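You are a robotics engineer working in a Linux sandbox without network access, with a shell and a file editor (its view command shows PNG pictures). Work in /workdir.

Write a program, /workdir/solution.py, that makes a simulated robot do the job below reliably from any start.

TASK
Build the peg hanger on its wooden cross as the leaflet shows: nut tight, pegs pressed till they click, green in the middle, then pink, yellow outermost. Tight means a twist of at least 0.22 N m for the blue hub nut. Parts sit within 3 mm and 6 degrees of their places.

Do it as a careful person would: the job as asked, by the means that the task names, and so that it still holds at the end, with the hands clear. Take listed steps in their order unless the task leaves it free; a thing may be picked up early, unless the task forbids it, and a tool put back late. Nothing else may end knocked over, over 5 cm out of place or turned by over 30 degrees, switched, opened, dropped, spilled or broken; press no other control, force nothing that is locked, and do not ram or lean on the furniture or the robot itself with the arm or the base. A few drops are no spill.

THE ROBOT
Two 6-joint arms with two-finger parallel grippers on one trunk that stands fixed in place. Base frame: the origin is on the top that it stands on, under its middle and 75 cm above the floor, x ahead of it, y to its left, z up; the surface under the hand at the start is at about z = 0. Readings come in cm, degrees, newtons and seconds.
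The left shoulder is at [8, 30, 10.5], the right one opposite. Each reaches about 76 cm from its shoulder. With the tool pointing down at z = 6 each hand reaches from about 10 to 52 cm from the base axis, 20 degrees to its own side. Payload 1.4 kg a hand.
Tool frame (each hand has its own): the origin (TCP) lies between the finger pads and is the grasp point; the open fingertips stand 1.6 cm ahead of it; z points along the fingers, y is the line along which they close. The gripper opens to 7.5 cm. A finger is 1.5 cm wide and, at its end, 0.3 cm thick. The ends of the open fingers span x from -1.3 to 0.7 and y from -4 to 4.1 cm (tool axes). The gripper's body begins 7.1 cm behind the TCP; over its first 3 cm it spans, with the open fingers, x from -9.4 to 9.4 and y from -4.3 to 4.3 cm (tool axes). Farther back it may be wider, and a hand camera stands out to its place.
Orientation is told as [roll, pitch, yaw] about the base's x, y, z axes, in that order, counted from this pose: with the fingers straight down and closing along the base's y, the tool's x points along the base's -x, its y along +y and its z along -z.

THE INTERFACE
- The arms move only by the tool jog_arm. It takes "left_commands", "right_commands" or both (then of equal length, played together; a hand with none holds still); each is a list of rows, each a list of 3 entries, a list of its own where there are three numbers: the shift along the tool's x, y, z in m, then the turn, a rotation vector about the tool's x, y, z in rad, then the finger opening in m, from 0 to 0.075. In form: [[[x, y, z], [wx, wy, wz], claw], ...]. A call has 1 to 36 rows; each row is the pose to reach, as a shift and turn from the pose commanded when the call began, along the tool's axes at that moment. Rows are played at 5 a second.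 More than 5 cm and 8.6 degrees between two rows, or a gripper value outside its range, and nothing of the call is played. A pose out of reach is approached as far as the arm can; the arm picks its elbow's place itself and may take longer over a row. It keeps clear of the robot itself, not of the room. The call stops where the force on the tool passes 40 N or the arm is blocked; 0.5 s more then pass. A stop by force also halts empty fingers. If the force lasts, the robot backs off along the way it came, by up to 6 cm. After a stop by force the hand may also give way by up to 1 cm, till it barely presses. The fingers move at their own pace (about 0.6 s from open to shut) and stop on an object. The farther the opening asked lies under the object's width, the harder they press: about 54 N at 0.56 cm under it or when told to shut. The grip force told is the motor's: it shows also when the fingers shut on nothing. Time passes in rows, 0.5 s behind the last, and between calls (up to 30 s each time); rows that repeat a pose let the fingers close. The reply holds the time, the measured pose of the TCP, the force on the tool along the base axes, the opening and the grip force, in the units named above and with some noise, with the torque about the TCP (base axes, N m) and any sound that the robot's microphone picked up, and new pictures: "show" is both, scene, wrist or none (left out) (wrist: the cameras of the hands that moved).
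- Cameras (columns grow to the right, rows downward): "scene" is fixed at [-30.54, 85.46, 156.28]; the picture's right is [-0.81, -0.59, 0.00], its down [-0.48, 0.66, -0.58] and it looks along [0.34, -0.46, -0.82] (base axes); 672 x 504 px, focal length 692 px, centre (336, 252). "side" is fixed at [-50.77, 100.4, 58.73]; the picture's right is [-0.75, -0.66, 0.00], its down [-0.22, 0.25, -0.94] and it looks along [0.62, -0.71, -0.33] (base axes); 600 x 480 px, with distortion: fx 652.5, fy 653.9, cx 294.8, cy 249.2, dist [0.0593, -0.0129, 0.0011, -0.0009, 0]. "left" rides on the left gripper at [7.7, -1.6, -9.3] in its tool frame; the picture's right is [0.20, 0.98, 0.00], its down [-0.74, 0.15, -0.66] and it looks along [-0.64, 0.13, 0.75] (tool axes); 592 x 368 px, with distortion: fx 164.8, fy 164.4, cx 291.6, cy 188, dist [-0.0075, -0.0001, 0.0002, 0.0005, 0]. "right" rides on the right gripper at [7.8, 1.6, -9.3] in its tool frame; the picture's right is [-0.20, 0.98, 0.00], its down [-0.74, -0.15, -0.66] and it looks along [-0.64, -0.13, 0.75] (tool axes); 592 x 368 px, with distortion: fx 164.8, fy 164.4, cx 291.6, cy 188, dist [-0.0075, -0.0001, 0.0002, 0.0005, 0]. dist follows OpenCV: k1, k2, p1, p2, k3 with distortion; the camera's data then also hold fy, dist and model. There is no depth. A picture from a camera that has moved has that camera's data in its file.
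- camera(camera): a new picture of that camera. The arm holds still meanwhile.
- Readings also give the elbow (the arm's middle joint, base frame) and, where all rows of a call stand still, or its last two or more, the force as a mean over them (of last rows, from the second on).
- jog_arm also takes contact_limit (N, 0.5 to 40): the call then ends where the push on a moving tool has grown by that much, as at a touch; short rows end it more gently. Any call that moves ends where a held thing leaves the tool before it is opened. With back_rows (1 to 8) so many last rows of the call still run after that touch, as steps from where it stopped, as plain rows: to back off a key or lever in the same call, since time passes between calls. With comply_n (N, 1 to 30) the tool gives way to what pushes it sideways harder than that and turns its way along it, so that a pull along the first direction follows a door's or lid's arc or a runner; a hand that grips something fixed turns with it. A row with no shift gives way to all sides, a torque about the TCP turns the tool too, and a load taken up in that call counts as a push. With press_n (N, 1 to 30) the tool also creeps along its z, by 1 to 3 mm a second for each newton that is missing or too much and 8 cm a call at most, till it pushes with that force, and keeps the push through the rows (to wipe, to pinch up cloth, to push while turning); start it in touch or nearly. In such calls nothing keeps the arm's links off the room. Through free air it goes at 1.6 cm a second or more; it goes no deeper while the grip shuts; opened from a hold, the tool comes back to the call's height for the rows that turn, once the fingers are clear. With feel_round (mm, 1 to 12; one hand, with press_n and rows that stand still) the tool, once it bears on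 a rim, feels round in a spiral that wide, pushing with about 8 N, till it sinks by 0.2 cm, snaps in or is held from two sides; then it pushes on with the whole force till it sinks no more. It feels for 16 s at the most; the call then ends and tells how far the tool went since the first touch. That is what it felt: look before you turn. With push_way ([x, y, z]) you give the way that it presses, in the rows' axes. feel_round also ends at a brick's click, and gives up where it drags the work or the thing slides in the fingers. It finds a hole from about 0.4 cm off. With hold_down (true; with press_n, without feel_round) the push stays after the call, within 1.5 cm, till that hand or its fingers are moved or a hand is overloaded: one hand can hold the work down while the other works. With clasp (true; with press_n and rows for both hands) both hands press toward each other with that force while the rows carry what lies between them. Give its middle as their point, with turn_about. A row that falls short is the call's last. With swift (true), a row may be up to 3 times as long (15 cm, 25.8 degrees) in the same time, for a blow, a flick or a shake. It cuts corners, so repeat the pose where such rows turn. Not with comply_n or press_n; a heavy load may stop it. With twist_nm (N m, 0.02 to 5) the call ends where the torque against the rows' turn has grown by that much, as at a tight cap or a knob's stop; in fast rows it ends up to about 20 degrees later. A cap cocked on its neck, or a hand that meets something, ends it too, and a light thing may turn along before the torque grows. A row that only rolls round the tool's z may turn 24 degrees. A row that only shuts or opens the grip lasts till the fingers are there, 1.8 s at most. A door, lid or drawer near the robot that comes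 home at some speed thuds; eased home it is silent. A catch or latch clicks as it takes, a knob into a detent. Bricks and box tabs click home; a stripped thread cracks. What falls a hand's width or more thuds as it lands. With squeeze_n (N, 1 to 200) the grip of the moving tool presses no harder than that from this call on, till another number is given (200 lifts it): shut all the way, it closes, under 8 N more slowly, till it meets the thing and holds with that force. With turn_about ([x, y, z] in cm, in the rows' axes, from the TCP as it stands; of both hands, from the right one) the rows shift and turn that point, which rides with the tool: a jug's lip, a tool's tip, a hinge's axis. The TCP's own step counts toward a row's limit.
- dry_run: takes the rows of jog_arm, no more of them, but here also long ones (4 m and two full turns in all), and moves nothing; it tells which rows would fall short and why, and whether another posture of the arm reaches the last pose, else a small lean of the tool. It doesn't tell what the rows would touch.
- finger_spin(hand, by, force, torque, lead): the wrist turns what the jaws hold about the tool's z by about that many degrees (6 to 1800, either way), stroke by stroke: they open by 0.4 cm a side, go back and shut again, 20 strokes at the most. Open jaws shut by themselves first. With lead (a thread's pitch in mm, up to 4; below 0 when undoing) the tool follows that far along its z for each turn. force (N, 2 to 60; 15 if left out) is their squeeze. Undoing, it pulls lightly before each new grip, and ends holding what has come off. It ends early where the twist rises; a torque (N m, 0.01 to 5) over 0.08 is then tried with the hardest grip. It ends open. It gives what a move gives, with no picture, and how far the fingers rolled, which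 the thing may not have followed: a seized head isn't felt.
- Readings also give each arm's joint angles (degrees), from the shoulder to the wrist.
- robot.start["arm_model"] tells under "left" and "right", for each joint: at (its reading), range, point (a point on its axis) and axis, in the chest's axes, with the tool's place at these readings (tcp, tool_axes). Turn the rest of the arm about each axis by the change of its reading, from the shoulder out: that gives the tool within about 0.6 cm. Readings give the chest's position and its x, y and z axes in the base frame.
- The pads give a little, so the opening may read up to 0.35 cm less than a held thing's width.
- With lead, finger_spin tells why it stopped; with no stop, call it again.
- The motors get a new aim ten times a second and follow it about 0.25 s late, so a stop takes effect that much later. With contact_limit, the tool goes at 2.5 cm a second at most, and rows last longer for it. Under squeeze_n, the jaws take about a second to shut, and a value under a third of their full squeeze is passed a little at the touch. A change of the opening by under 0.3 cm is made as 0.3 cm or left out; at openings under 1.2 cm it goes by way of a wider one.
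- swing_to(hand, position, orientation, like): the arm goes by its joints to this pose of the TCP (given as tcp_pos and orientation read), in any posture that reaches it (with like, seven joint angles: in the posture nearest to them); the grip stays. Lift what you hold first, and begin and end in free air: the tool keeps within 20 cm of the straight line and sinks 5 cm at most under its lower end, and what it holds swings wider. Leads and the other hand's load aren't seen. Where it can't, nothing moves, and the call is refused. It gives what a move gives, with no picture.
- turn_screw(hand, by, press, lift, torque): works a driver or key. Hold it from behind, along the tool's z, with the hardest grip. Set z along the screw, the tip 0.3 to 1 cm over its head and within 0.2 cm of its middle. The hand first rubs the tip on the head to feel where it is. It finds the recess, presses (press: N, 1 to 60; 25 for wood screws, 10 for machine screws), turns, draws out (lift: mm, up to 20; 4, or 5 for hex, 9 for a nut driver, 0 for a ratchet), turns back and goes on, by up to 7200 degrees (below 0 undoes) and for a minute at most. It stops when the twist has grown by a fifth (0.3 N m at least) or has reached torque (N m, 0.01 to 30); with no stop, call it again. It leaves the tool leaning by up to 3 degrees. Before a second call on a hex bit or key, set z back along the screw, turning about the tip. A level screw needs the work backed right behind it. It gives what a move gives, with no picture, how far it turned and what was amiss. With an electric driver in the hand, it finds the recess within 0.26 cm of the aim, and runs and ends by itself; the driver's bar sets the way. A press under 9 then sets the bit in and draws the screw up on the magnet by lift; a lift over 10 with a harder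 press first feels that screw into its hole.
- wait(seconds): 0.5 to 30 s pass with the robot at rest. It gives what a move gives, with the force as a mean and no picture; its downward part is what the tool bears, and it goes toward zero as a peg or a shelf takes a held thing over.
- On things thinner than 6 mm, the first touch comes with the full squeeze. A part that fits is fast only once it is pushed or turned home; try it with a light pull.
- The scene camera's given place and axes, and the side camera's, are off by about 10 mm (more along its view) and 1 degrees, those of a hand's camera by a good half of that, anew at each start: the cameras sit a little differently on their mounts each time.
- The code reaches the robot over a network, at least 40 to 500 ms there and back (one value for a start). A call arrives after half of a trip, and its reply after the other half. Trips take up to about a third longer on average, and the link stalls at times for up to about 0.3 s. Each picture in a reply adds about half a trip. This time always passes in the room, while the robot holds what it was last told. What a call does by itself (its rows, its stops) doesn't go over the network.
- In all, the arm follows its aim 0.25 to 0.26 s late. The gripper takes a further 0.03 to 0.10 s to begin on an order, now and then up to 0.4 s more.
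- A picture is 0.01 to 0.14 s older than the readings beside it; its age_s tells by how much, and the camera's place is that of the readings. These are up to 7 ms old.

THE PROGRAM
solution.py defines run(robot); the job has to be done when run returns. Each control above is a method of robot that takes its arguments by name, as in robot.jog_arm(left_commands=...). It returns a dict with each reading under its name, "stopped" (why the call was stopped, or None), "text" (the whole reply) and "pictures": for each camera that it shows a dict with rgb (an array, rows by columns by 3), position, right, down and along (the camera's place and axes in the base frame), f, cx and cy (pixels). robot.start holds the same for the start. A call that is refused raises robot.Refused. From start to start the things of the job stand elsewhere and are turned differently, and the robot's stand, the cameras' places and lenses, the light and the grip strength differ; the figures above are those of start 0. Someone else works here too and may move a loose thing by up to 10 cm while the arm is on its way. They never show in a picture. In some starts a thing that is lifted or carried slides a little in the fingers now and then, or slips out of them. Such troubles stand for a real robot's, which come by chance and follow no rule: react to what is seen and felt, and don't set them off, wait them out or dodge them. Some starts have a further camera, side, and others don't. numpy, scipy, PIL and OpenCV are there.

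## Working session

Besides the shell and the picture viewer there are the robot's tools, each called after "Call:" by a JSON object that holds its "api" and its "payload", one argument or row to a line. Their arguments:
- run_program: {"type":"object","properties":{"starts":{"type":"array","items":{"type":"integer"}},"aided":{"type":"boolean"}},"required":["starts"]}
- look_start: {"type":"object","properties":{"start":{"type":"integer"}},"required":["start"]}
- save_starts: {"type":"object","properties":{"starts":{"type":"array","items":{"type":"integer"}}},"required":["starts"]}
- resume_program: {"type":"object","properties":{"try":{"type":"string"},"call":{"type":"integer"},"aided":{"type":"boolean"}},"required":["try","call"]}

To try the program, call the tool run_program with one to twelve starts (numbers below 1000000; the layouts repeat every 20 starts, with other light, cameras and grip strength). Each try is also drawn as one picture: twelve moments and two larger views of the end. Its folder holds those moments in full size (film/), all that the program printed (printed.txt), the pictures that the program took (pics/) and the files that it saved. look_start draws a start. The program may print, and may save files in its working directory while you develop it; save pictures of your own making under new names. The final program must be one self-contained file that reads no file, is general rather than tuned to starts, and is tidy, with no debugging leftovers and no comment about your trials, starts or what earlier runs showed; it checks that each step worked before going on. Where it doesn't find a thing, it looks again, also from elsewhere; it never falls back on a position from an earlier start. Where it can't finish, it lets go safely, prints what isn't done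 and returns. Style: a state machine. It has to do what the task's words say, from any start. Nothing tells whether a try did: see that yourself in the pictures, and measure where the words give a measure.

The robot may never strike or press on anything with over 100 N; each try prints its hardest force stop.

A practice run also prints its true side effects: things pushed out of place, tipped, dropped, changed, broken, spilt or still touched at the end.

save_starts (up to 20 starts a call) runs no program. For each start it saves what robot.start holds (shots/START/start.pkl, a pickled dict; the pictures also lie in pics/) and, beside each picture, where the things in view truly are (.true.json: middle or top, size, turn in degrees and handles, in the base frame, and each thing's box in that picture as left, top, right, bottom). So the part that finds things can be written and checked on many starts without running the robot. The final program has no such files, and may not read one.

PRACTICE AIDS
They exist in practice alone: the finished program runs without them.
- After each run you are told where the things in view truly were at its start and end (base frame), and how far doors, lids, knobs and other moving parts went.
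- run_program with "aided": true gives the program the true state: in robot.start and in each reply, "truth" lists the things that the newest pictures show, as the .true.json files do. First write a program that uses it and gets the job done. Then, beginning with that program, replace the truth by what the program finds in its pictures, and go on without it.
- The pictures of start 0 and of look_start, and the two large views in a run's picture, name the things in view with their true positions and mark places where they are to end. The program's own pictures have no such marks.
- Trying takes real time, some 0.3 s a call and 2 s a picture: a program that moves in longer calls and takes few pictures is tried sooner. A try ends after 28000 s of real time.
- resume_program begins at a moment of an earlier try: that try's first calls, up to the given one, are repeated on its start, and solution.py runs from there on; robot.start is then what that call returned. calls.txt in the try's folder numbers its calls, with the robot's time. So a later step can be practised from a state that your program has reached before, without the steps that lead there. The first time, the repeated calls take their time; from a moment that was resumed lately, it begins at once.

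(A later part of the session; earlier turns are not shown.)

```bash
cd /workdir && grep -v "^   look\|over \|near \|lift[12]\|down \|grip offset\|   at \|part sup" runs/007_start0/printed.txt | cut -c1-200 | sed -n '1,125p'
```

```text
True [ 0.01  0.01 -0.01] [ 0.  -0.1 -0. ]
True [ 0.01  0.01 -0.01] [-0.  0.  0.]
watch [-13.47 -22.53   7.31] 60
TAKE arm left cost 1.0 grasp [3.05 0.   1.75] [ 0.26  0.   -0.97] seat [2.4 0.  8.3]
   shut 10 t 30.8 err [-0.    0.12  0.01] ang 0.5 F [-0.1, -0.3, 1.2] M [-0.02, -0.01, -0.03] w 1.11 54.0  []
   inhand2 sup 0.46 hits 80 [-0.06  0.02  0.09] [0.17 0.3  0.34] truth [ 7.4  0.2 12. ] yaw 0.0 tilt 1 | est [ 7.4   0.16 12.03] yaw -0.2 tilt 0.4
   inhand2 sup 0.64 hits 109 [-0.07  0.02  0.1 ] [0.06 1.18 0.1 ] truth [ 7.3  0.  10.3] yaw -1.0 tilt 1 | est [ 7.23  0.01 10.26] yaw -0.2 tilt 1.4
      part [0.06 0.03 1.08]
   put 19 t 43.9 err [-0.04 -0.   -0.  ] ang 0.3 F [2.0, -0.3, 1.6] M [0.03, 0.08, -0.07] w 1.08 54.1  []
      part [-0.03  0.01 -0.  ]
   inhand2 sup 0.67 hits 103 [-0.01  0.01 -0.02] [ 0.05 -1.01  0.17] truth [7.2 0.  9.3] yaw -1.0 tilt 1 | est [7.14 0.   9.38] yaw -0.5 tilt 1.1
   open 22 t 46.1  F [0.8, -1.2, 1.1] M [-0.01, 0.0, -0.01] w 2.48 0.2  []
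TAKE arm left cost 0.6 grasp [ 3.45 -0.    1.8 ] [ 0.  0. -1.] seat [0.  2.4 8.3]
   shut 28 t 57.3 err [ 0.01 -0.02 -0.17] ang 0.1 F [-0.6, -0.1, 0.6] M [-0.01, 0.0, -0.01] w 1.11 53.9  []
   inhand2 sup 0.87 hits 117 [-0.01  0.02  0.04] [ 0.18  1.5  -0.1 ] truth [ 0.1  7.2 12.3] yaw 90.0 tilt 2 | est [ 0.12  7.31 12.33] yaw 90.5 tilt 1.6
   inhand2 sup 0.82 hits 94 [ 0.   -0.04 -0.06] [0.21 0.55 0.21] truth [-0.1  7.  10.5] yaw 89.0 tilt 1 | est [-0.17  7.07 10.55] yaw 89.6 tilt 0.6
      part [-0.21 -0.06  1.2 ]
   put 38 t 72.7 err [-0.09 -0.08  0.22] ang 0.5 F [-1.1, 0.5, 1.9] M [0.15, 0.04, 0.03] w 1.11 53.7  []
      part [-0.09  0.16  0.24]
   inhand2 sup 0.84 hits 95 [ 0.01 -0.01 -0.08] [ 0.11 -0.58  0.14] truth [0.  7.3 9.4] yaw 90.0 tilt 2 | est [-0.06  7.39  9.6 ] yaw 89.8 tilt 1.0
   open 41 t 75.0  F [2.0, -1.6, 0.4] M [0.03, 0.04, -0.03] w 2.51 0.1  []
TAKE arm left cost 1.7 grasp [ 3.84 -0.    1.91] [-0.34  0.   -0.94] seat [-2.4  0.   8.3]
   shut 47 t 85.9 err [ 0.39 -0.01  0.03] ang 0.6 F [0.1, 0.0, 2.0] M [0.05, -0.01, 0.02] w 1.11 53.9  []
   inhand2 sup 0.88 hits 82 [-0.04  0.04 -0.03] [ 0.03 -0.13  0.42] truth [-7.   0.1 12.2] yaw 180.0 tilt 0 | est [-7.05  0.12 12.18] yaw 179.5 tilt 0.9
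   inhand2 sup 0.99 hits 87 [ 0.02 -0.02 -0.04] [0.12 0.32 0.04] truth [-7.1 -0.1 10.6] yaw -180.0 tilt 1 | est [-7.17 -0.05 10.56] yaw 179.9 tilt 0.5
      part [-0.03 -0.05  1.22]
   put 56 t 101.5 err [ 0.03 -0.03 -0.  ] ang 0.2 F [1.5, -1.7, 2.9] M [0.0, -0.11, -0.02] w 1.08 54.2  []
      part [ 0.02 -0.04 -0.02]
   inhand2 sup 0.92 hits 83 [ 0.02 -0.01 -0.06] [ 0.01  0.19 -0.09] truth [-7.1 -0.1  9.3] yaw -180.0 tilt 1 | est [-7.19 -0.06  9.31] yaw -179.9 tilt 0.4
   open 59 t 104.0  F [0.6, -0.1, 0.4] M [0.0, 0.0, 0.01] w 2.48 0.0  []
TAKE arm left cost 3.6 grasp [5.65 0.   1.95] [ 0.26  0.   -0.97] seat [-0.  -2.4  8.3]
   shut 65 t 117.4 err [ 0.   -0.03 -0.04] ang 0.4 F [-0.6, -0.2, -0.3] M [-0.02, -0.03, 0.01] w 1.11 53.7  []
   inhand2 sup 0.81 hits 136 [-0.01  0.    0.01] [ 0.42 -0.34  0.31] truth [ 0.2 -7.2 12.2] yaw -90.0 tilt 1 | est [ 0.2  -7.16 12.26] yaw -90.3 tilt 1.0
   inhand2 sup 0.82 hits 155 [-0.07 -0.    0.03] [ 0.48 -0.33  0.17] truth [ 0.1 -7.2 10.1] yaw -90.0 tilt 1 | est [ 0.01 -7.3  10.13] yaw -90.3 tilt 0.6
      part [ 0.03 -0.15  0.84]
   put 74 t 131.8 err [-0.06 -0.09 -0.01] ang 0.1 F [1.5, -1.1, 1.7] M [0.09, 0.0, 0.01] w 1.11 54.0  []
      part [-0.06 -0.09 -0.02]
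   inhand2 sup 0.79 hits 145 [ 0.    0.01 -0.  ] [ 0.16 -0.14  0.15] truth [ 0.  -7.1  9.3] yaw -90.0 tilt 1 | est [ 0.01 -7.19  9.28] yaw -90.0 tilt 0.3
   open 77 t 134.1  F [1.1, -1.4, 0.7] M [0.05, 0.02, -0.01] w 2.51 0.0  []
TAKE nut left cost 1.4 grasp [-0.05 -0.29  2.27] [ 0.03  0.17 -0.98] seat [0.  0.  9.5]
   shut 84 t 149.1 err [0.11 0.15 0.05] ang 0.6 F [-0.3, -0.2, 0.5] M [0.0, 0.0, 0.03] w 3.27 53.9  []
   inhand2 sup 0.72 hits 83 [-0.18  0.02 -0.04] [ 0.21  3.45 -0.03] truth [ 0.3  0.  13.9] yaw -153.0 tilt 5 | est [ 0.29  0.01 13.92] yaw -119.8 tilt 3.2
   inhand2 sup 0.76 hits 74 [-0.03 -0.02 -0.02] [0.02 0.95 0.01] truth [ 0.   0.  12.4] yaw -153.0 tilt 2 | est [-0.   -0.05 12.45] yaw -120.0 tilt 1.0
      part [-0.02 -0.03  1.45]
   put 93 t 164.0 err [-0.01 -0.08  0.96] ang 0.4 F [0.6, -0.7, 1.9] M [0.04, -0.08, 0.02] w 3.27 54.2  []
   inhand2 sup 0.70 hits 65 [ 0.   -0.02  0.02] [0.1  0.52 0.  ] truth [ 0.  0. 12.] yaw -154.0 tilt 0 | est [-0.01 -0.06 11.98] yaw -120.2 tilt 0.2
      part [-0.02 -0.06  0.98]
   spin 100 t 206.9  F [-1.4, 1.1, 0.1] M [0.0, -0.06, -0.02] w 3.29 20.8 the arm has no room for the strokes ['fingers rolled: 183.0', 'strokes: 5', 'stopped: the arm has no room for the strokes']
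[46.3, 21.1, 0.0, 79.9, 78.6, 86.8, -117.7] [ 0.36  0.24 12.52] 0.49126716177384594
[([35.0, 4.0, 11.9], 26.0), ([35.0, 4.0, 5.9], -93.0)]
arm 0.92 truth [-0.2 -7.1  9.3] yaw -90.0 tilt 0 | est [-0.23 -7.17  9.29] yaw -90.1 tilt 0.0
arm 0.88 truth [0.2 7.2 9.3] yaw 90.0 tilt 0 | est [0.14 7.21 9.31] yaw 90.3 tilt 0.1
arm 0.69 truth [ 7.2 -0.1  9.3] yaw 0.0 tilt 0 | est [ 7.11 -0.14  9.27] yaw 0.7 tilt 0.1
arm 0.89 truth [-7.1  0.2  9.3] yaw -180.0 tilt 0 | est [-7.19  0.21  9.24] yaw -179.7 tilt 0.4
nut 0.82 truth [ 0.   0.  11.9] yaw 26.0 tilt 0 | est [-0.01  0.06 11.84] yaw -0.0 tilt 0.1
watch [-1.57 25.6   6.72] 69
TAKE green peg right cost 1.3 grasp [ 0.55 -0.    3.95] [-0.5   0.   -0.87] seat [-0.01  0.06 12.54]
   shut 114 t 242.2 err [-0.19 -0.06 -0.21] ang 0.2 F [1.2, -0.1, -0.1] M [0.01, 0.06, 0.0] w 1.22 53.9  []
   inhand2 sup 0.70 hits 30 [-0.02 -0.03 -0.05] [ 0.09  0.03 -0.03] truth [ 0.2 -0.1 17.9] yaw -90.0 tilt 2 | est [ 0.19 -0.1  17.95] yaw -90.0 tilt 1.2
   inhand2 sup 0.81 hits 44 [-0.01  0.01 -0.  ] [ 0.17  0.3  -0.09] truth [ 0.   0.1 16.2] yaw -90.0 tilt 0 | est [ 0.01  0.01 16.36] yaw -90.1 tilt 0.8
      part [ 0.01 -0.09  0.73]
   put 123 t 255.3 err [-0.06 -0.03  0.08] ang 0.4 F [2.0, 1.7, 3.5] M [-0.08, 0.01, 0.0] w 1.22 54.3  []
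   inhand2 sup 0.76 hits 42 [-0.   -0.    0.01] [ 0.17  0.16 -0.06] truth [ 0.   0.  15.7] yaw -90.0 tilt 1 | est [-0.04  0.   15.76] yaw -90.1 tilt 0.7
      part [ 0.01 -0.06  0.12]
   press 10 {} 126 t 258.4  F [0.9, -0.4, 8.0] M [-0.13, 0.05, -0.03] w 1.22 54.0  []
      part [-0.03 -0.01  0.03]
   press 18 {} 127 t 260.4  F [-1.2, -2.3, 12.8] M [-0.44, 0.17, 0.03] w 1.22 54.2  ['heard: snap']
      part [-0.06  0.02 -0.21]
   press 28 {} 128 t 262.4  F [-2.0, -7.1, 20.1] M [-0.51, 0.49, 0.02] w 1.22 53.9  []
      part [-0.01  0.24 -0.35]
   press 28 {'feel_round': 4} 129 t 279.3  F [-1.2, -0.9, 9.7] M [-0.39, 0.31, -0.04] w 1.22 54.3  ['the right tool went since the first touch: [0.01, -0.02, 0.04]']
      part [ 0.07  0.04 -0.18]
   inhand2 sup 0.84 hits 49 [ 0.05  0.02 -0.01] [-0.1   0.04  0.05] truth [-0.2 -0.1 15.6] yaw -88.0 tilt 4 | est [-0.16 -0.19 15.61] yaw -88.7 tilt 7.2
   open 132 t 281.8  F [0.8, -0.1, 3.2] M [0.05, -0.03, 0.01] w 2.62 0.1  []
TAKE pink peg right cost 0.9 grasp [ 0.5  -0.    4.06] [-0.31  0.   -0.95] seat [-0.23 -6.82  9.49]
   shut 138 t 295.1 err [ 0.02  0.02 -0.14] ang 0.1 F [-0.6, -0.6, 0.3] M [-0.04, -0.02, -0.01] w 1.22 54.1  []
   inhand2 sup 0.95 hits 53 [-0.04  0.02 -0.09] [-0.05  0.44  0.  ] truth [-0.1 -6.6 14.8] yaw -89.0 tilt 2 | est [-0.19 -6.86 14.96] yaw -90.4 tilt 0.9
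   inhand2 sup 0.90 hits 52 [ 0.   -0.01  0.02] [ 0.15  0.21 -0.04] truth [-0.2 -6.5 13.6] yaw -89.0 tilt 2 | est [-0.24 -6.74 13.69] yaw -89.9 tilt 0.4
      part [-0.    0.06  1.1 ]
   put 147 t 307.5 err [0.01 0.   0.69] ang 0.5 F [-0.9, -1.7, -0.1] M [0.01, 0.01, -0.03] w 1.22 53.6 stopped in row 6 (right hand): the force on the tool changed []
   inhand2 sup 0.91 hits 52 [-0.02  0.    0.02] [ 0.18  0.07 -0.09] truth [-0.2 -6.6 13.2] yaw -89.0 tilt 2 | est [-0.26 -6.76 13.26] yaw -89.8 tilt 0.7
      part [0.01 0.05 0.67]
   press 10 {} 150 t 310.9  F [2.1, 0.5, 7.1] M [-0.03, 0.09, 0.02] w 1.22 54.2  []
      part [-0.03  0.18  0.04]
   press 18 {} 151 t 312.8  F [-1.1, -2.0, 16.6] M [-0.21, 0.14, 0.03] w 1.22 54.3  ['heard: snap']
      part [ 0.02  0.2  -0.16]
   press 28 {} 152 t 314.8  F [-2.0, -4.7, 23.0] M [-0.48, 0.17, 0.08] w 1.22 53.8  []
      part [ 0.1   0.28 -0.32]
   press 28 {'feel_round': 4} 153 t 331.7  F [-0.1, -1.0, 11.4] M [-0.25, 0.08, 0.12] w 1.22 53.6  ['the right tool went since the first touch: [-0.03, -0.05, 0.02]']
      part [ 0.05  0.17 -0.16]
   inhand2 sup 0.91 hits 52 [-0.01 -0.   -0.02] [ 0.26  0.66 -0.04] truth [-0.3 -6.7 12.5] yaw -90.0 tilt 4 | est [-0.38 -6.87 12.53] yaw -90.3 tilt 5.4
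   open 156 t 334.2  F [0.2, 0.4, 0.7] M [0.01, -0.05, -0.01] w 2.62 0.1  []
TAKE pink peg right cost 1.5 grasp [ 0.54 -0.    3.97] [-0.45  0.   -0.89] seat [0.14 6.86 9.51]
   shut 162 t 346.9 err [-0.08 -0.02 -0.05] ang 0.5 F [-0.4, 0.1, 0.5] M [0.0, 0.02, -0.02] w 1.22 54.0  []
   inhand2 sup 0.72 hits 66 [0.08 0.03 0.06] [0.2  0.37 0.01] truth [ 0.1  6.6 14.6] yaw -90.0 tilt 1 | est [ 0.13  6.48 14.73] yaw -89.9 tilt 1.0
   inhand2 sup 0.82 hits 61 [0.   0.02 0.05] [ 0.04 -0.28  0.07] truth [ 0.1  7.1 13.3] yaw -89.0 tilt 1 | est [ 0.05  7.03 13.42] yaw -89.5 tilt 0.3
      part [-0.11  0.19  0.82]
   put 171 t 361.9 err [-0.12  0.12  0.76] ang 1.0 F [0.3, 0.7, 0.8] M [0.01, -0.01, -0.01] w 1.19 54.0 stopped in row 6 (right hand): the force on the tool changed []
   inhand2 sup 0.74 hits 64 [ 0.05 -0.04 -0.05] [ 0.17 -0.14 -0.07] truth [ 0.1  7.1 13.3] yaw -89.0 tilt 0 | est [ 0.07  6.9  13.41] yaw -89.4 tilt 1.2
      part [-0.04  0.1   0.8 ]
   press 10 {} 174 t 365.1  F [0.5, 0.4, 2.4] M [-0.06, 0.02, 0.03] w 1.19 54.3  []
      part [-0.03  0.01  0.05]
   press 18 {} 175 t 367.1  F [-2.6, -4.4, 9.1] M [-0.14, 0.07, -0.01] w 1.22 54.1  []
      part [-0.06  0.18 -0.14]
   press 28 {} 176 t 369.0  F [-3.1, -5.9, 19.2] M [-0.46, 0.2, 0.02] w 1.22 53.9  ['heard: snap']
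      part [-0.04  0.34 -0.34]
   press 28 {'feel_round': 4} 177 t 385.9  F [-0.2, 0.6, 10.3] M [-0.46, 0.15, -0.01] w 1.22 53.8  ['the right tool went since the first touch: [0.03, -0.03, 0.05]']
      part [ 0.13  0.06 -0.15]
   inhand2 sup 0.78 hits 63 [-0.04 -0.03  0.06] [-0.13  1.14  0.09] truth [ 0.   6.8 12.5] yaw -88.0 tilt 4 | est [ 0.03  6.68 12.54] yaw -88.7 tilt 6.3
   open 180 t 388.4  F [2.2, 3.1, 8.4] M [-1.03, 0.1, -0.05] w 2.62 0.0  []
TAKE pink peg right cost 1.4 grasp [ 0.54 -0.    3.97] [-0.45  0.   -0.89] seat [ 6.76 -0.14  9.47]
   shut 186 t 402.2 err [-0.04  0.15 -0.07] ang 0.3 F [0.4, 0.3, 1.3] M [0.0, 0.01, -0.01] w 1.22 53.8  []
   inhand2 sup 0.71 hits 65 [-0.09 -0.02  0.07] [ 0.    0.19 -0.02] truth [ 6.8 -0.2 14.7] yaw -179.0 tilt 0 | est [ 6.81 -0.35 14.75] yaw -179.2 tilt 0.3
   inhand2 sup 0.74 hits 51 [ 0.02 -0.02 -0.03] [ 0.03 -0.43 -0.01] truth [ 6.6  0.  13.6] yaw -179.0 tilt 0 | est [ 6.64 -0.18 13.56] yaw -179.2 tilt 0.4
      part [-0.09 -0.04  0.99]
   put 195 t 416.0 err [-0.15  0.06  0.84] ang 0.7 F [-3.8, -3.3, -2.5] M [-0.01, -0.01, -0.01] w 1.22 53.9 stopped in row 3 (right hand): the force on the tool changed []
   inhand2 sup 0.75 hits 49 [ 0.02 -0.05  0.01] [ 0.1  -0.23 -0.04] truth [ 6.7  0.  13.6] yaw -179.0 tilt 0 | est [ 6.69 -0.17 13.58] yaw -179.2 tilt 0.9
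      part [-0.02 -0.02  1.01]
   press 10 {} 198 t 419.3  F [1.7, 1.4, 6.4] M [-0.03, 0.12, -0.02] w 1.22 54.0  []
      part [0.13 0.1  0.14]
   press 18 {} 199 t 421.2  F [-2.6, -1.1, 12.5] M [-0.07, 0.23, 0.0] w 1.22 54.0  ['heard: snap']
      part [ 0.18  0.03 -0.12]
   press 28 {} 200 t 423.2  F [-3.8, -3.0, 19.4] M [-0.23, 0.47, -0.02] w 1.22 54.1  []
      part [ 0.4   0.06 -0.26]
   press 28 {'feel_round': 4} 201 t 440.1  F [-0.1, -0.5, 11.2] M [-0.12, 0.39, -0.01] w 1.22 53.9  ['the right tool went since the first touch: [0.0, -0.01, 0.01]']
```

```bash
cd /workdir && wc -l src/*.py dev/*.py && ls runs
```

```text
    6 src/00_head.py
  156 src/10_geom.py
   75 src/15_models.py
   38 src/17_kinds.py
  110 src/20_kin.py
  193 src/30_vision.py
   62 src/35_find.py
  215 src/40_hand.py
   77 src/45_cell.py
   14 dev/build.py
   72 dev/cal.py
   38 dev/dv.py
   16 dev/e1.py
   22 dev/e2.py
   15 dev/e3.py
   59 dev/e4.py
   17 dev/kin.py
   18 dev/lg.py
   47 dev/log.py
   59 dev/mock.py
   62 dev/par.py
    7 dev/t1.py
   12 dev/t2.py
   24 dev/t3.py
   19 dev/t4.py
   17 dev/t5.py
   35 dev/t6.py
   19 dev/t7.py
   24 dev/t8.py
   21 dev/x0.py
   30 dev/x1.py
   89 dev/xlib.py
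 1668 total
002_start0
003_start0
004_start0
005_start0
006_start0
007_start0
```

```bash
cd /workdir && cat src/00_head.py src/10_geom.py src/15_models.py src/17_kinds.py
```

```text
import itertools

import cv2
import numpy as np
from scipy import ndimage
from scipy.spatial.transform import Rotation
# ---------------------------------------------------------------------------
# Poses (4 x 4 matrices, centimetres)
# ---------------------------------------------------------------------------
EX, EY, EZ = np.eye(3)
TOOL_DOWN = np.diag([-1.0, 1.0, -1.0])


def unit(v):
    return v / np.linalg.norm(v, axis=-1, keepdims=True)


def rot(axis, degrees):
    return Rotation.from_rotvec(unit(np.asarray(axis, float)) * np.radians(degrees)).as_matrix()


def pose(position=(0, 0, 0), turn=None):
    out = np.eye(4)
    out[:3, 3] = position
    if turn is not None:
        out[:3, :3] = turn
    return out


def inverse(a):
    return pose(-a[:3, :3].T @ a[:3, 3], a[:3, :3].T)


def apply(a, points):
    return np.asarray(points, float) @ a[:3, :3].T + a[:3, 3]


def from_twist(x):
    return pose(x[:3], Rotation.from_rotvec(x[3:]).as_matrix())


def to_twist(a):
    return np.r_[a[:3, 3], Rotation.from_matrix(a[:3, :3]).as_rotvec()]


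def shifted(a, shift):
    """One pose, or a stack of them, moved along the outer frame's axes."""
    return pose(shift) @ a


def gap(a, b):
    """Distance (cm) and angle (degrees) between two poses."""
    x = to_twist(inverse(a) @ b)
    return np.linalg.norm(x[:3]), np.degrees(np.linalg.norm(x[3:]))


def angle(u, v):
    return np.degrees(np.arccos(np.clip(unit(u) @ unit(v), -1, 1)))


def heading(v):
    return np.degrees(np.arctan2(v[1], v[0]))


def wrap(degrees):
    return (degrees + 180) % 360 - 180


def spread(cm, degrees):
    """Information matrix of a pose that is known this well along and about its own axes."""
    return np.diag(1 / np.r_[np.ones(3) * cm, np.ones(3) * np.radians(degrees)] ** 2)


# ---------------------------------------------------------------------------
# Shapes: unions of convex solids
# ---------------------------------------------------------------------------
TABLE, MAT, WOOD, BLUE, WHITE, PINK, YELLOW, GREEN, DARK, OTHER = range(10)


def loft(lower, upper, colour, traced=True):
    """Convex solid between two polygons; only traced solids lend their outline to a fit."""
    return np.asarray(lower, float), np.asarray(upper, float), colour, traced


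def prism(outline, z0, z1, colour, traced=True):
    outline = np.asarray(outline, float)
    one = np.ones((len(outline), 1))
    return loft(np.hstack([outline, z0 * one]), np.hstack([outline, z1 * one]), colour, traced)


def box(x0, x1, y0, y1, z0, z1, colour, traced=True):
    return prism([(x0, y0), (x1, y0), (x1, y1), (x0, y1)], z0, z1, colour, traced)


def arc(x, y, radius, start=0, sweep=360, n=12):
    a = np.radians(start + np.linspace(0, sweep, n, endpoint=sweep < 360))
    return np.c_[x + radius * np.cos(a), y + radius * np.sin(a)]


def rounded(x0, x1, y0, y1, r):
    return np.vstack([arc(x1 - r, y1 - r, r, 0, 90, 4), arc(x0 + r, y1 - r, r, 90, 90, 4),
                      arc(x0 + r, y0 + r, r, 180, 90, 4), arc(x1 - r, y0 + r, r, 270, 90, 4)])


def moved(solid, a):
    return (apply(a, solid[0]), apply(a, solid[1])) + solid[2:]


class Shape:
    """Convex solids as planes (for rays and clearances) and as points along their edges."""

    def __init__(self, solids, spacing=0.2):
        corners, normals, offsets, first, edges = [], [], [], [], []
        for index, (lower, upper, _, traced) in enumerate(solids):
            n, v, f = len(lower), len(corners), len(normals)
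            middle = (lower.mean(0) + upper.mean(0)) / 2
            faces = np.concatenate([[lower[[0, n // 3, 2 * n // 3]], upper[[0, n // 3, 2 * n // 3]]],
                                    np.stack([lower, np.roll(lower, -1, 0), upper], 1)])
            outward = unit(np.cross(faces[:, 1] - faces[:, 0], faces[:, 2] - faces[:, 0]))
            outward *= np.sign((outward * (faces[:, 0] - middle)).sum(1))[:, None]
            normals += list(outward)
            offsets += list((outward * faces[:, 0]).sum(1))
            corners += list(lower) + list(upper)
            first.append(f)
            for k in range(n if traced else 0):
                j, side = (k + 1) % n, f + 2 + k
                edges += [(v + k, v + j, f, side, index), (v + n + k, v + n + j, f + 1, side, index),
                          (v + j, v + n + j, side, f + 2 + j, index)]
        self.corners, self.normals, self.offsets = np.array(corners), np.array(normals), np.array(offsets)
        self.first = np.array(first)
        self.colours = np.array([s[2] for s in solids])
        self.middle = (self.corners.min(0) + self.corners.max(0)) / 2
        self.radius = np.linalg.norm(self.corners - self.middle, axis=1).max()
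        edges = np.array(edges, int).reshape(-1, 5)
        span = self.corners[edges[:, 1]] - self.corners[edges[:, 0]]
        counts = np.maximum(1, np.round(np.linalg.norm(span, axis=1) / spacing)).astype(int)
        self.edges = np.repeat(edges, counts, axis=0)
        self.share = np.concatenate([(np.arange(c) + 0.5) / c for c in counts] or [np.zeros(0)])
        span = np.repeat(span, counts, axis=0)
        self.points = self.corners[self.edges[:, 0]] + self.share[:, None] * span
        self.tangents = unit(span)

    def cast(self, origin, rays):
        """Distance along each unit ray to the first solid (inf for a miss), and that solid."""
        distance, solid = np.full(len(rays), np.inf), np.zeros(len(rays), int)
        to_middle = self.middle - origin
        along = rays @ to_middle
        near = np.flatnonzero(to_middle @ to_middle - np.maximum(along, 0) ** 2 < self.radius ** 2)
        if len(near):
            slope = (rays[near] @ self.normals.T).astype(np.float32)
            slope[slope == 0] = 1e-9
            t = (self.offsets - self.normals @ origin).astype(np.float32) / slope
            enter = np.maximum.reduceat(np.where(slope < 0, t, -np.inf), self.first, axis=1)
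            leave = np.minimum.reduceat(np.where(slope > 0, t, np.inf), self.first, axis=1)
            enter[(enter >= leave) | (enter <= 0)] = np.inf
            distance[near], solid[near] = enter.min(1), enter.argmin(1)
        return distance, solid

    def distance(self, points):
        """A lower bound of each point's distance to the shape (negative inside)."""
        beyond = points @ self.normals.T - self.offsets
        return np.maximum.reduceat(beyond, self.first, axis=1).min(1)
# ---------------------------------------------------------------------------
# The kit and its surroundings. The board's frame is the program's world:
# origin on the table under the hub, x toward the leaflet, z up.
# ---------------------------------------------------------------------------
MAT_TOP, RACK_TOP, HUB_TOP, PIN_RADIUS = 0.8, 1.4, 8.3, 2.4
BAR, ARM_STUDS = 1.2, {PINK: 4.4, YELLOW: 9.4}
NUT_BODY, NUT_TOP = 3.4, 2.2
PEG_THICKNESS = 1.3
QUARTERS = [pose(turn=rot(EZ, 90 * k)) for k in range(4)]
RACK_STUDS = [(x, y, RACK_TOP) for x in (-7.5, -0.5, 6.5) for y in (-31.0, -25.0, -19.0)]
UPRIGHT = pose(turn=rot(EX, 90))

RACKS_AND_RAILS = ([box(x - 0.87, x + 0.87, -33, -17, MAT_TOP, RACK_TOP, WOOD) for x in (-7.5, -0.5, 6.5)]
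                   + [box(x - 0.35, x + 0.35, 16.05, 33.45, MAT_TOP, 1.72, WOOD) for x in (0, 7)])
FINS = [moved(box(4.7, 12.78, -0.48, 0.48, MAT_TOP, 8.27, WOOD), q) for q in QUARTERS]
LUGS = [moved(box(3.5, 4.4, side * 0.75, side * 1.05, HUB_TOP, 8.9, BLUE, False), q)
        for q in QUARTERS for side in (1, -1)]
LEAFLET = loft([(17, -24.7, 0), (36, -24.7, 0), (36, 17.7, 0), (17, 17.7, 0)],
               [(34, -24.7, 29), (36, -24.7, 29), (36, 17.7, 29), (34, 17.7, 29)], OTHER, False)
BOARD = Shape([prism(rounded(-13.07, 13.07, -35.57, 35.57, 1.0), MAT_TOP - 0.01, MAT_TOP, MAT),
               prism(arc(0, 0, 4.6, n=36), 7.8, 8.35, BLUE), prism(arc(0, 0, 0.62, n=8), HUB_TOP, 10.6, BLUE)]
              + [moved(box(3.2, 4.68, -1.17, 1.17, MAT_TOP, 7.8, WOOD), q) for q in QUARTERS]
              + FINS + RACKS_AND_RAILS, 0.3)
ROOM = Shape([box(-28, 38, -58, 48, -1, 0, TABLE, False), LEAFLET])
FURNITURE = ([box(-60, 60, -90, 90, -5, 0, TABLE), box(38, 60, -90, 90, 0, 90, OTHER), LEAFLET,
              box(8, 38, -68.5, -37.2, 0, 11, OTHER), box(-13.5, 13.5, -36, 36, -1, MAT_TOP, MAT),
              prism(arc(0, 0, 4.7), 0, HUB_TOP, BLUE), prism(arc(0, 0, 0.7, n=6), HUB_TOP, 10.6, BLUE)]
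             + FINS + LUGS + RACKS_AND_RAILS)

# An arm's frame lies under its eye, x along the bar; nut and peg stand on their origins.
ARM = Shape([prism(arc(0, 0, 0.78, n=16), 0.05, 1.17, WHITE),
             prism(np.vstack([[(0, 0.57), (0, -0.57)], arc(9.72, 0, 0.57, -90, 180, 7)]), 0.05, 1.17, WHITE)]
            + [prism(arc(x, 0, 0.27, n=8), 1.17, 2.0, WHITE) for x in ARM_STUDS.values()], 0.12)
ARM_HULL = [box(-0.8, 0.8, -0.8, 0.8, 0, BAR, WHITE), box(0, 10.3, -0.6, 0.6, 0, BAR, WHITE)] + [
    box(x - 0.3, x + 0.3, -0.3, 0.3, BAR, 2.0, WHITE) for x in ARM_STUDS.values()]
NUT = Shape([prism(arc(0, 0, 2.9, n=28), 0, 0.25, BLUE), prism(arc(0, 0, 1.68, n=20), 0.25, 2.1, BLUE),
             prism(arc(0, 0, 0.28, n=8), 2.1, 3.0, BLUE)], 0.15)
NUT_HULL = [prism(arc(0, 0, 2.95), 0, 0.3, BLUE), prism(arc(0, 0, 1.75), 0.3, NUT_TOP, BLUE),
            box(-0.3, 0.3, -0.3, 0.3, NUT_TOP, 3.0, BLUE)]
PEG_HEAD = [(-0.35, 6.2), (-0.77, 4.82), (-0.65, 3.54), (0.65, 3.54), (0.77, 4.82), (0.35, 6.2)]
PEG_LEGS = [(0.65, 3.54), (1.09, 1.38), (-1.09, 1.38), (-0.65, 3.54)]
PEGS = {c: Shape([prism(arc(0, 0, 0.58), 0, 1.16, c)]
                 + [moved(prism(o, -0.64, 0.64, c), UPRIGHT) for o in (PEG_HEAD, PEG_LEGS)], 0.12)
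        for c in (GREEN, PINK, YELLOW)}
PEG_HULL = [box(-0.6, 0.6, -0.6, 0.6, 0, 1.3, OTHER), box(-1.1, 1.1, -0.65, 0.65, 1.3, 3.5, OTHER),
            box(-0.8, 0.8, -0.65, 0.65, 3.5, 6.2, OTHER)]

# Cross-sections of a finger in the tool's frame: z, x from and to, y from and to beyond the pad.
FINGER = np.array([(1.6, -0.48, 0.7, 0, 0.2), (0.7, -1.38, 0.7, 0, 0.4), (-0.5, -2.31, 0.7, 0.02, 0.54),
                   (-3.0, -4.59, 0.75, 0.19, 1.45), (-5.0, -6.19, 0.8, 0.28, 2.27),
                   (-6.1, -7.0, 0.8, 0.35, 2.35)])


def gripper_shape(width):
    solids = [box(-9, 0.8, -5.2, 5.2, -20, -5.9, DARK, False)]
    for side in (1, -1):
        rings = [[(x, side * (width / 2 + y), z) for x, y in ((x0, y0), (x1, y0), (x1, y1), (x0, y1))]
                 for z, x0, x1, y0, y1 in FINGER]
        solids += [loft(rings[k], rings[k + 1], DARK, k < 4) for k in range(5)]
    return Shape(solids, 0.1)


def gripper_balls(width, camera):
    """Balls (x, y, z, radius in the tool's frame) that cover fingers, body, wrist and camera."""
    balls = []
    for z in (1.5, 0.9, 0.2, -0.6, -1.5, -2.5, -3.7, -5.0):
        x0, x1, y0, y1 = (np.interp(-z, -FINGER[:, 0], FINGER[:, k]) for k in range(1, 5))
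        r = (y1 - y0) / 2
        for x in np.linspace(x0 + r, x1 - r, 2 + int((x1 - x0) / (0.7 + 2 * r))):
            balls += [(x, side * (width / 2 + y0 + r), z, r) for side in (1, -1)]
    reach = max(3.4, width / 2 + 1.2)
    balls += [(x, y, -7.6, 1.9) for x in np.linspace(-7.8, -0.7, 4) for y in np.linspace(-reach, reach, 4)]
    balls += [(-CRANK, 0, z, 3.8) for z in (-11.0, -14.0, -17.0)]
    balls += [(8.2, camera[1], -10, 2.2), (5, camera[1], -12, 1.7), (2, camera[1] / 2, -13, 1.7)]
    return np.array(balls)
def pinch(point, yaw, tilt, pad):
    """Tool pose, tilted about its closing axis, that has its own point `pad` at `point`."""
    return pose(point, rot(EZ, yaw) @ rot(EY, tilt) @ TOOL_DOWN) @ pose(-np.array(pad, float))


class Kind:
    """What the program knows of one kind of part.

    grasps: (cost, tool pose in the part's frame, width between the pads).
    balls: cover it while it is carried. turns: yaws at which it looks and fits the same.
    """

    def __init__(self, name, colour, shape, hull, balls, grasps, turns, hover):
        self.name, self.colour, self.shape, self.hull, self.hover = name, colour, shape, hull, hover
        self.balls = np.array(balls, float)
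        self.costs, self.grasps, self.widths = (np.array(a) for a in zip(*grasps))
        self.turns = np.array([pose(turn=rot(EZ, yaw)) for yaw in turns])


class Part:
    def __init__(self, kind, place):
        self.kind, self.place = kind, place
        self.seat = None


ARM_KIND = Kind(
    'arm', WHITE, ARM, ARM_HULL, [(x, 0, 0.8, 0.9) for x in np.linspace(0, 9.7, 9)],
    [(abs(tilt) / 20 + abs(x - 3.4) / 2 + 2 * (z - 0.65), pinch((x, 0, z), yaw, tilt, (-0.05, 0, 1.15)), BAR)
     for x in (3.4, 4.6, 6.0) for z in (0.65, 0.85) for yaw in (0, 180) for tilt in range(-35, 36, 5)], [0], 3.5)
NUT_KIND = Kind(
    'nut', BLUE, NUT, NUT_HULL, [(x, y, 0.3, 0.6) for x, y in arc(0, 0, 2.4)] + [(0, 0, 1.5, 1.8)],
    [(abs(tilt) / 10, pinch((0, 0, 1.1 + abs(tilt) / 100), yaw, tilt, (-0.1, 0, 1.1)), NUT_BODY)
     for yaw in range(0, 360, 20) for tilt in range(-25, 26, 5)], range(0, 360, 20), 3.5)
PEG_GRASPS = [(abs(tilt) / 30 + abs(z - 3.8) / 2, pinch((0, 0, z), yaw, tilt, (-0.4, 0, 0.4)), PEG_THICKNESS)
              for z in (3.8, 4.5, 5.2, 5.8) for yaw in (0, 180) for tilt in range(-48, 49, 3)]
PEG_KINDS = {colour: Kind(name, colour, PEGS[colour], PEG_HULL, [(0, 0, z, 0.9) for z in np.linspace(0.7, 5.5, 6)],
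                          PEG_GRASPS, [0, 180], 5.0)
             for colour, name in ((GREEN, 'green peg'), (PINK, 'pink peg'), (YELLOW, 'yellow peg'))}
```

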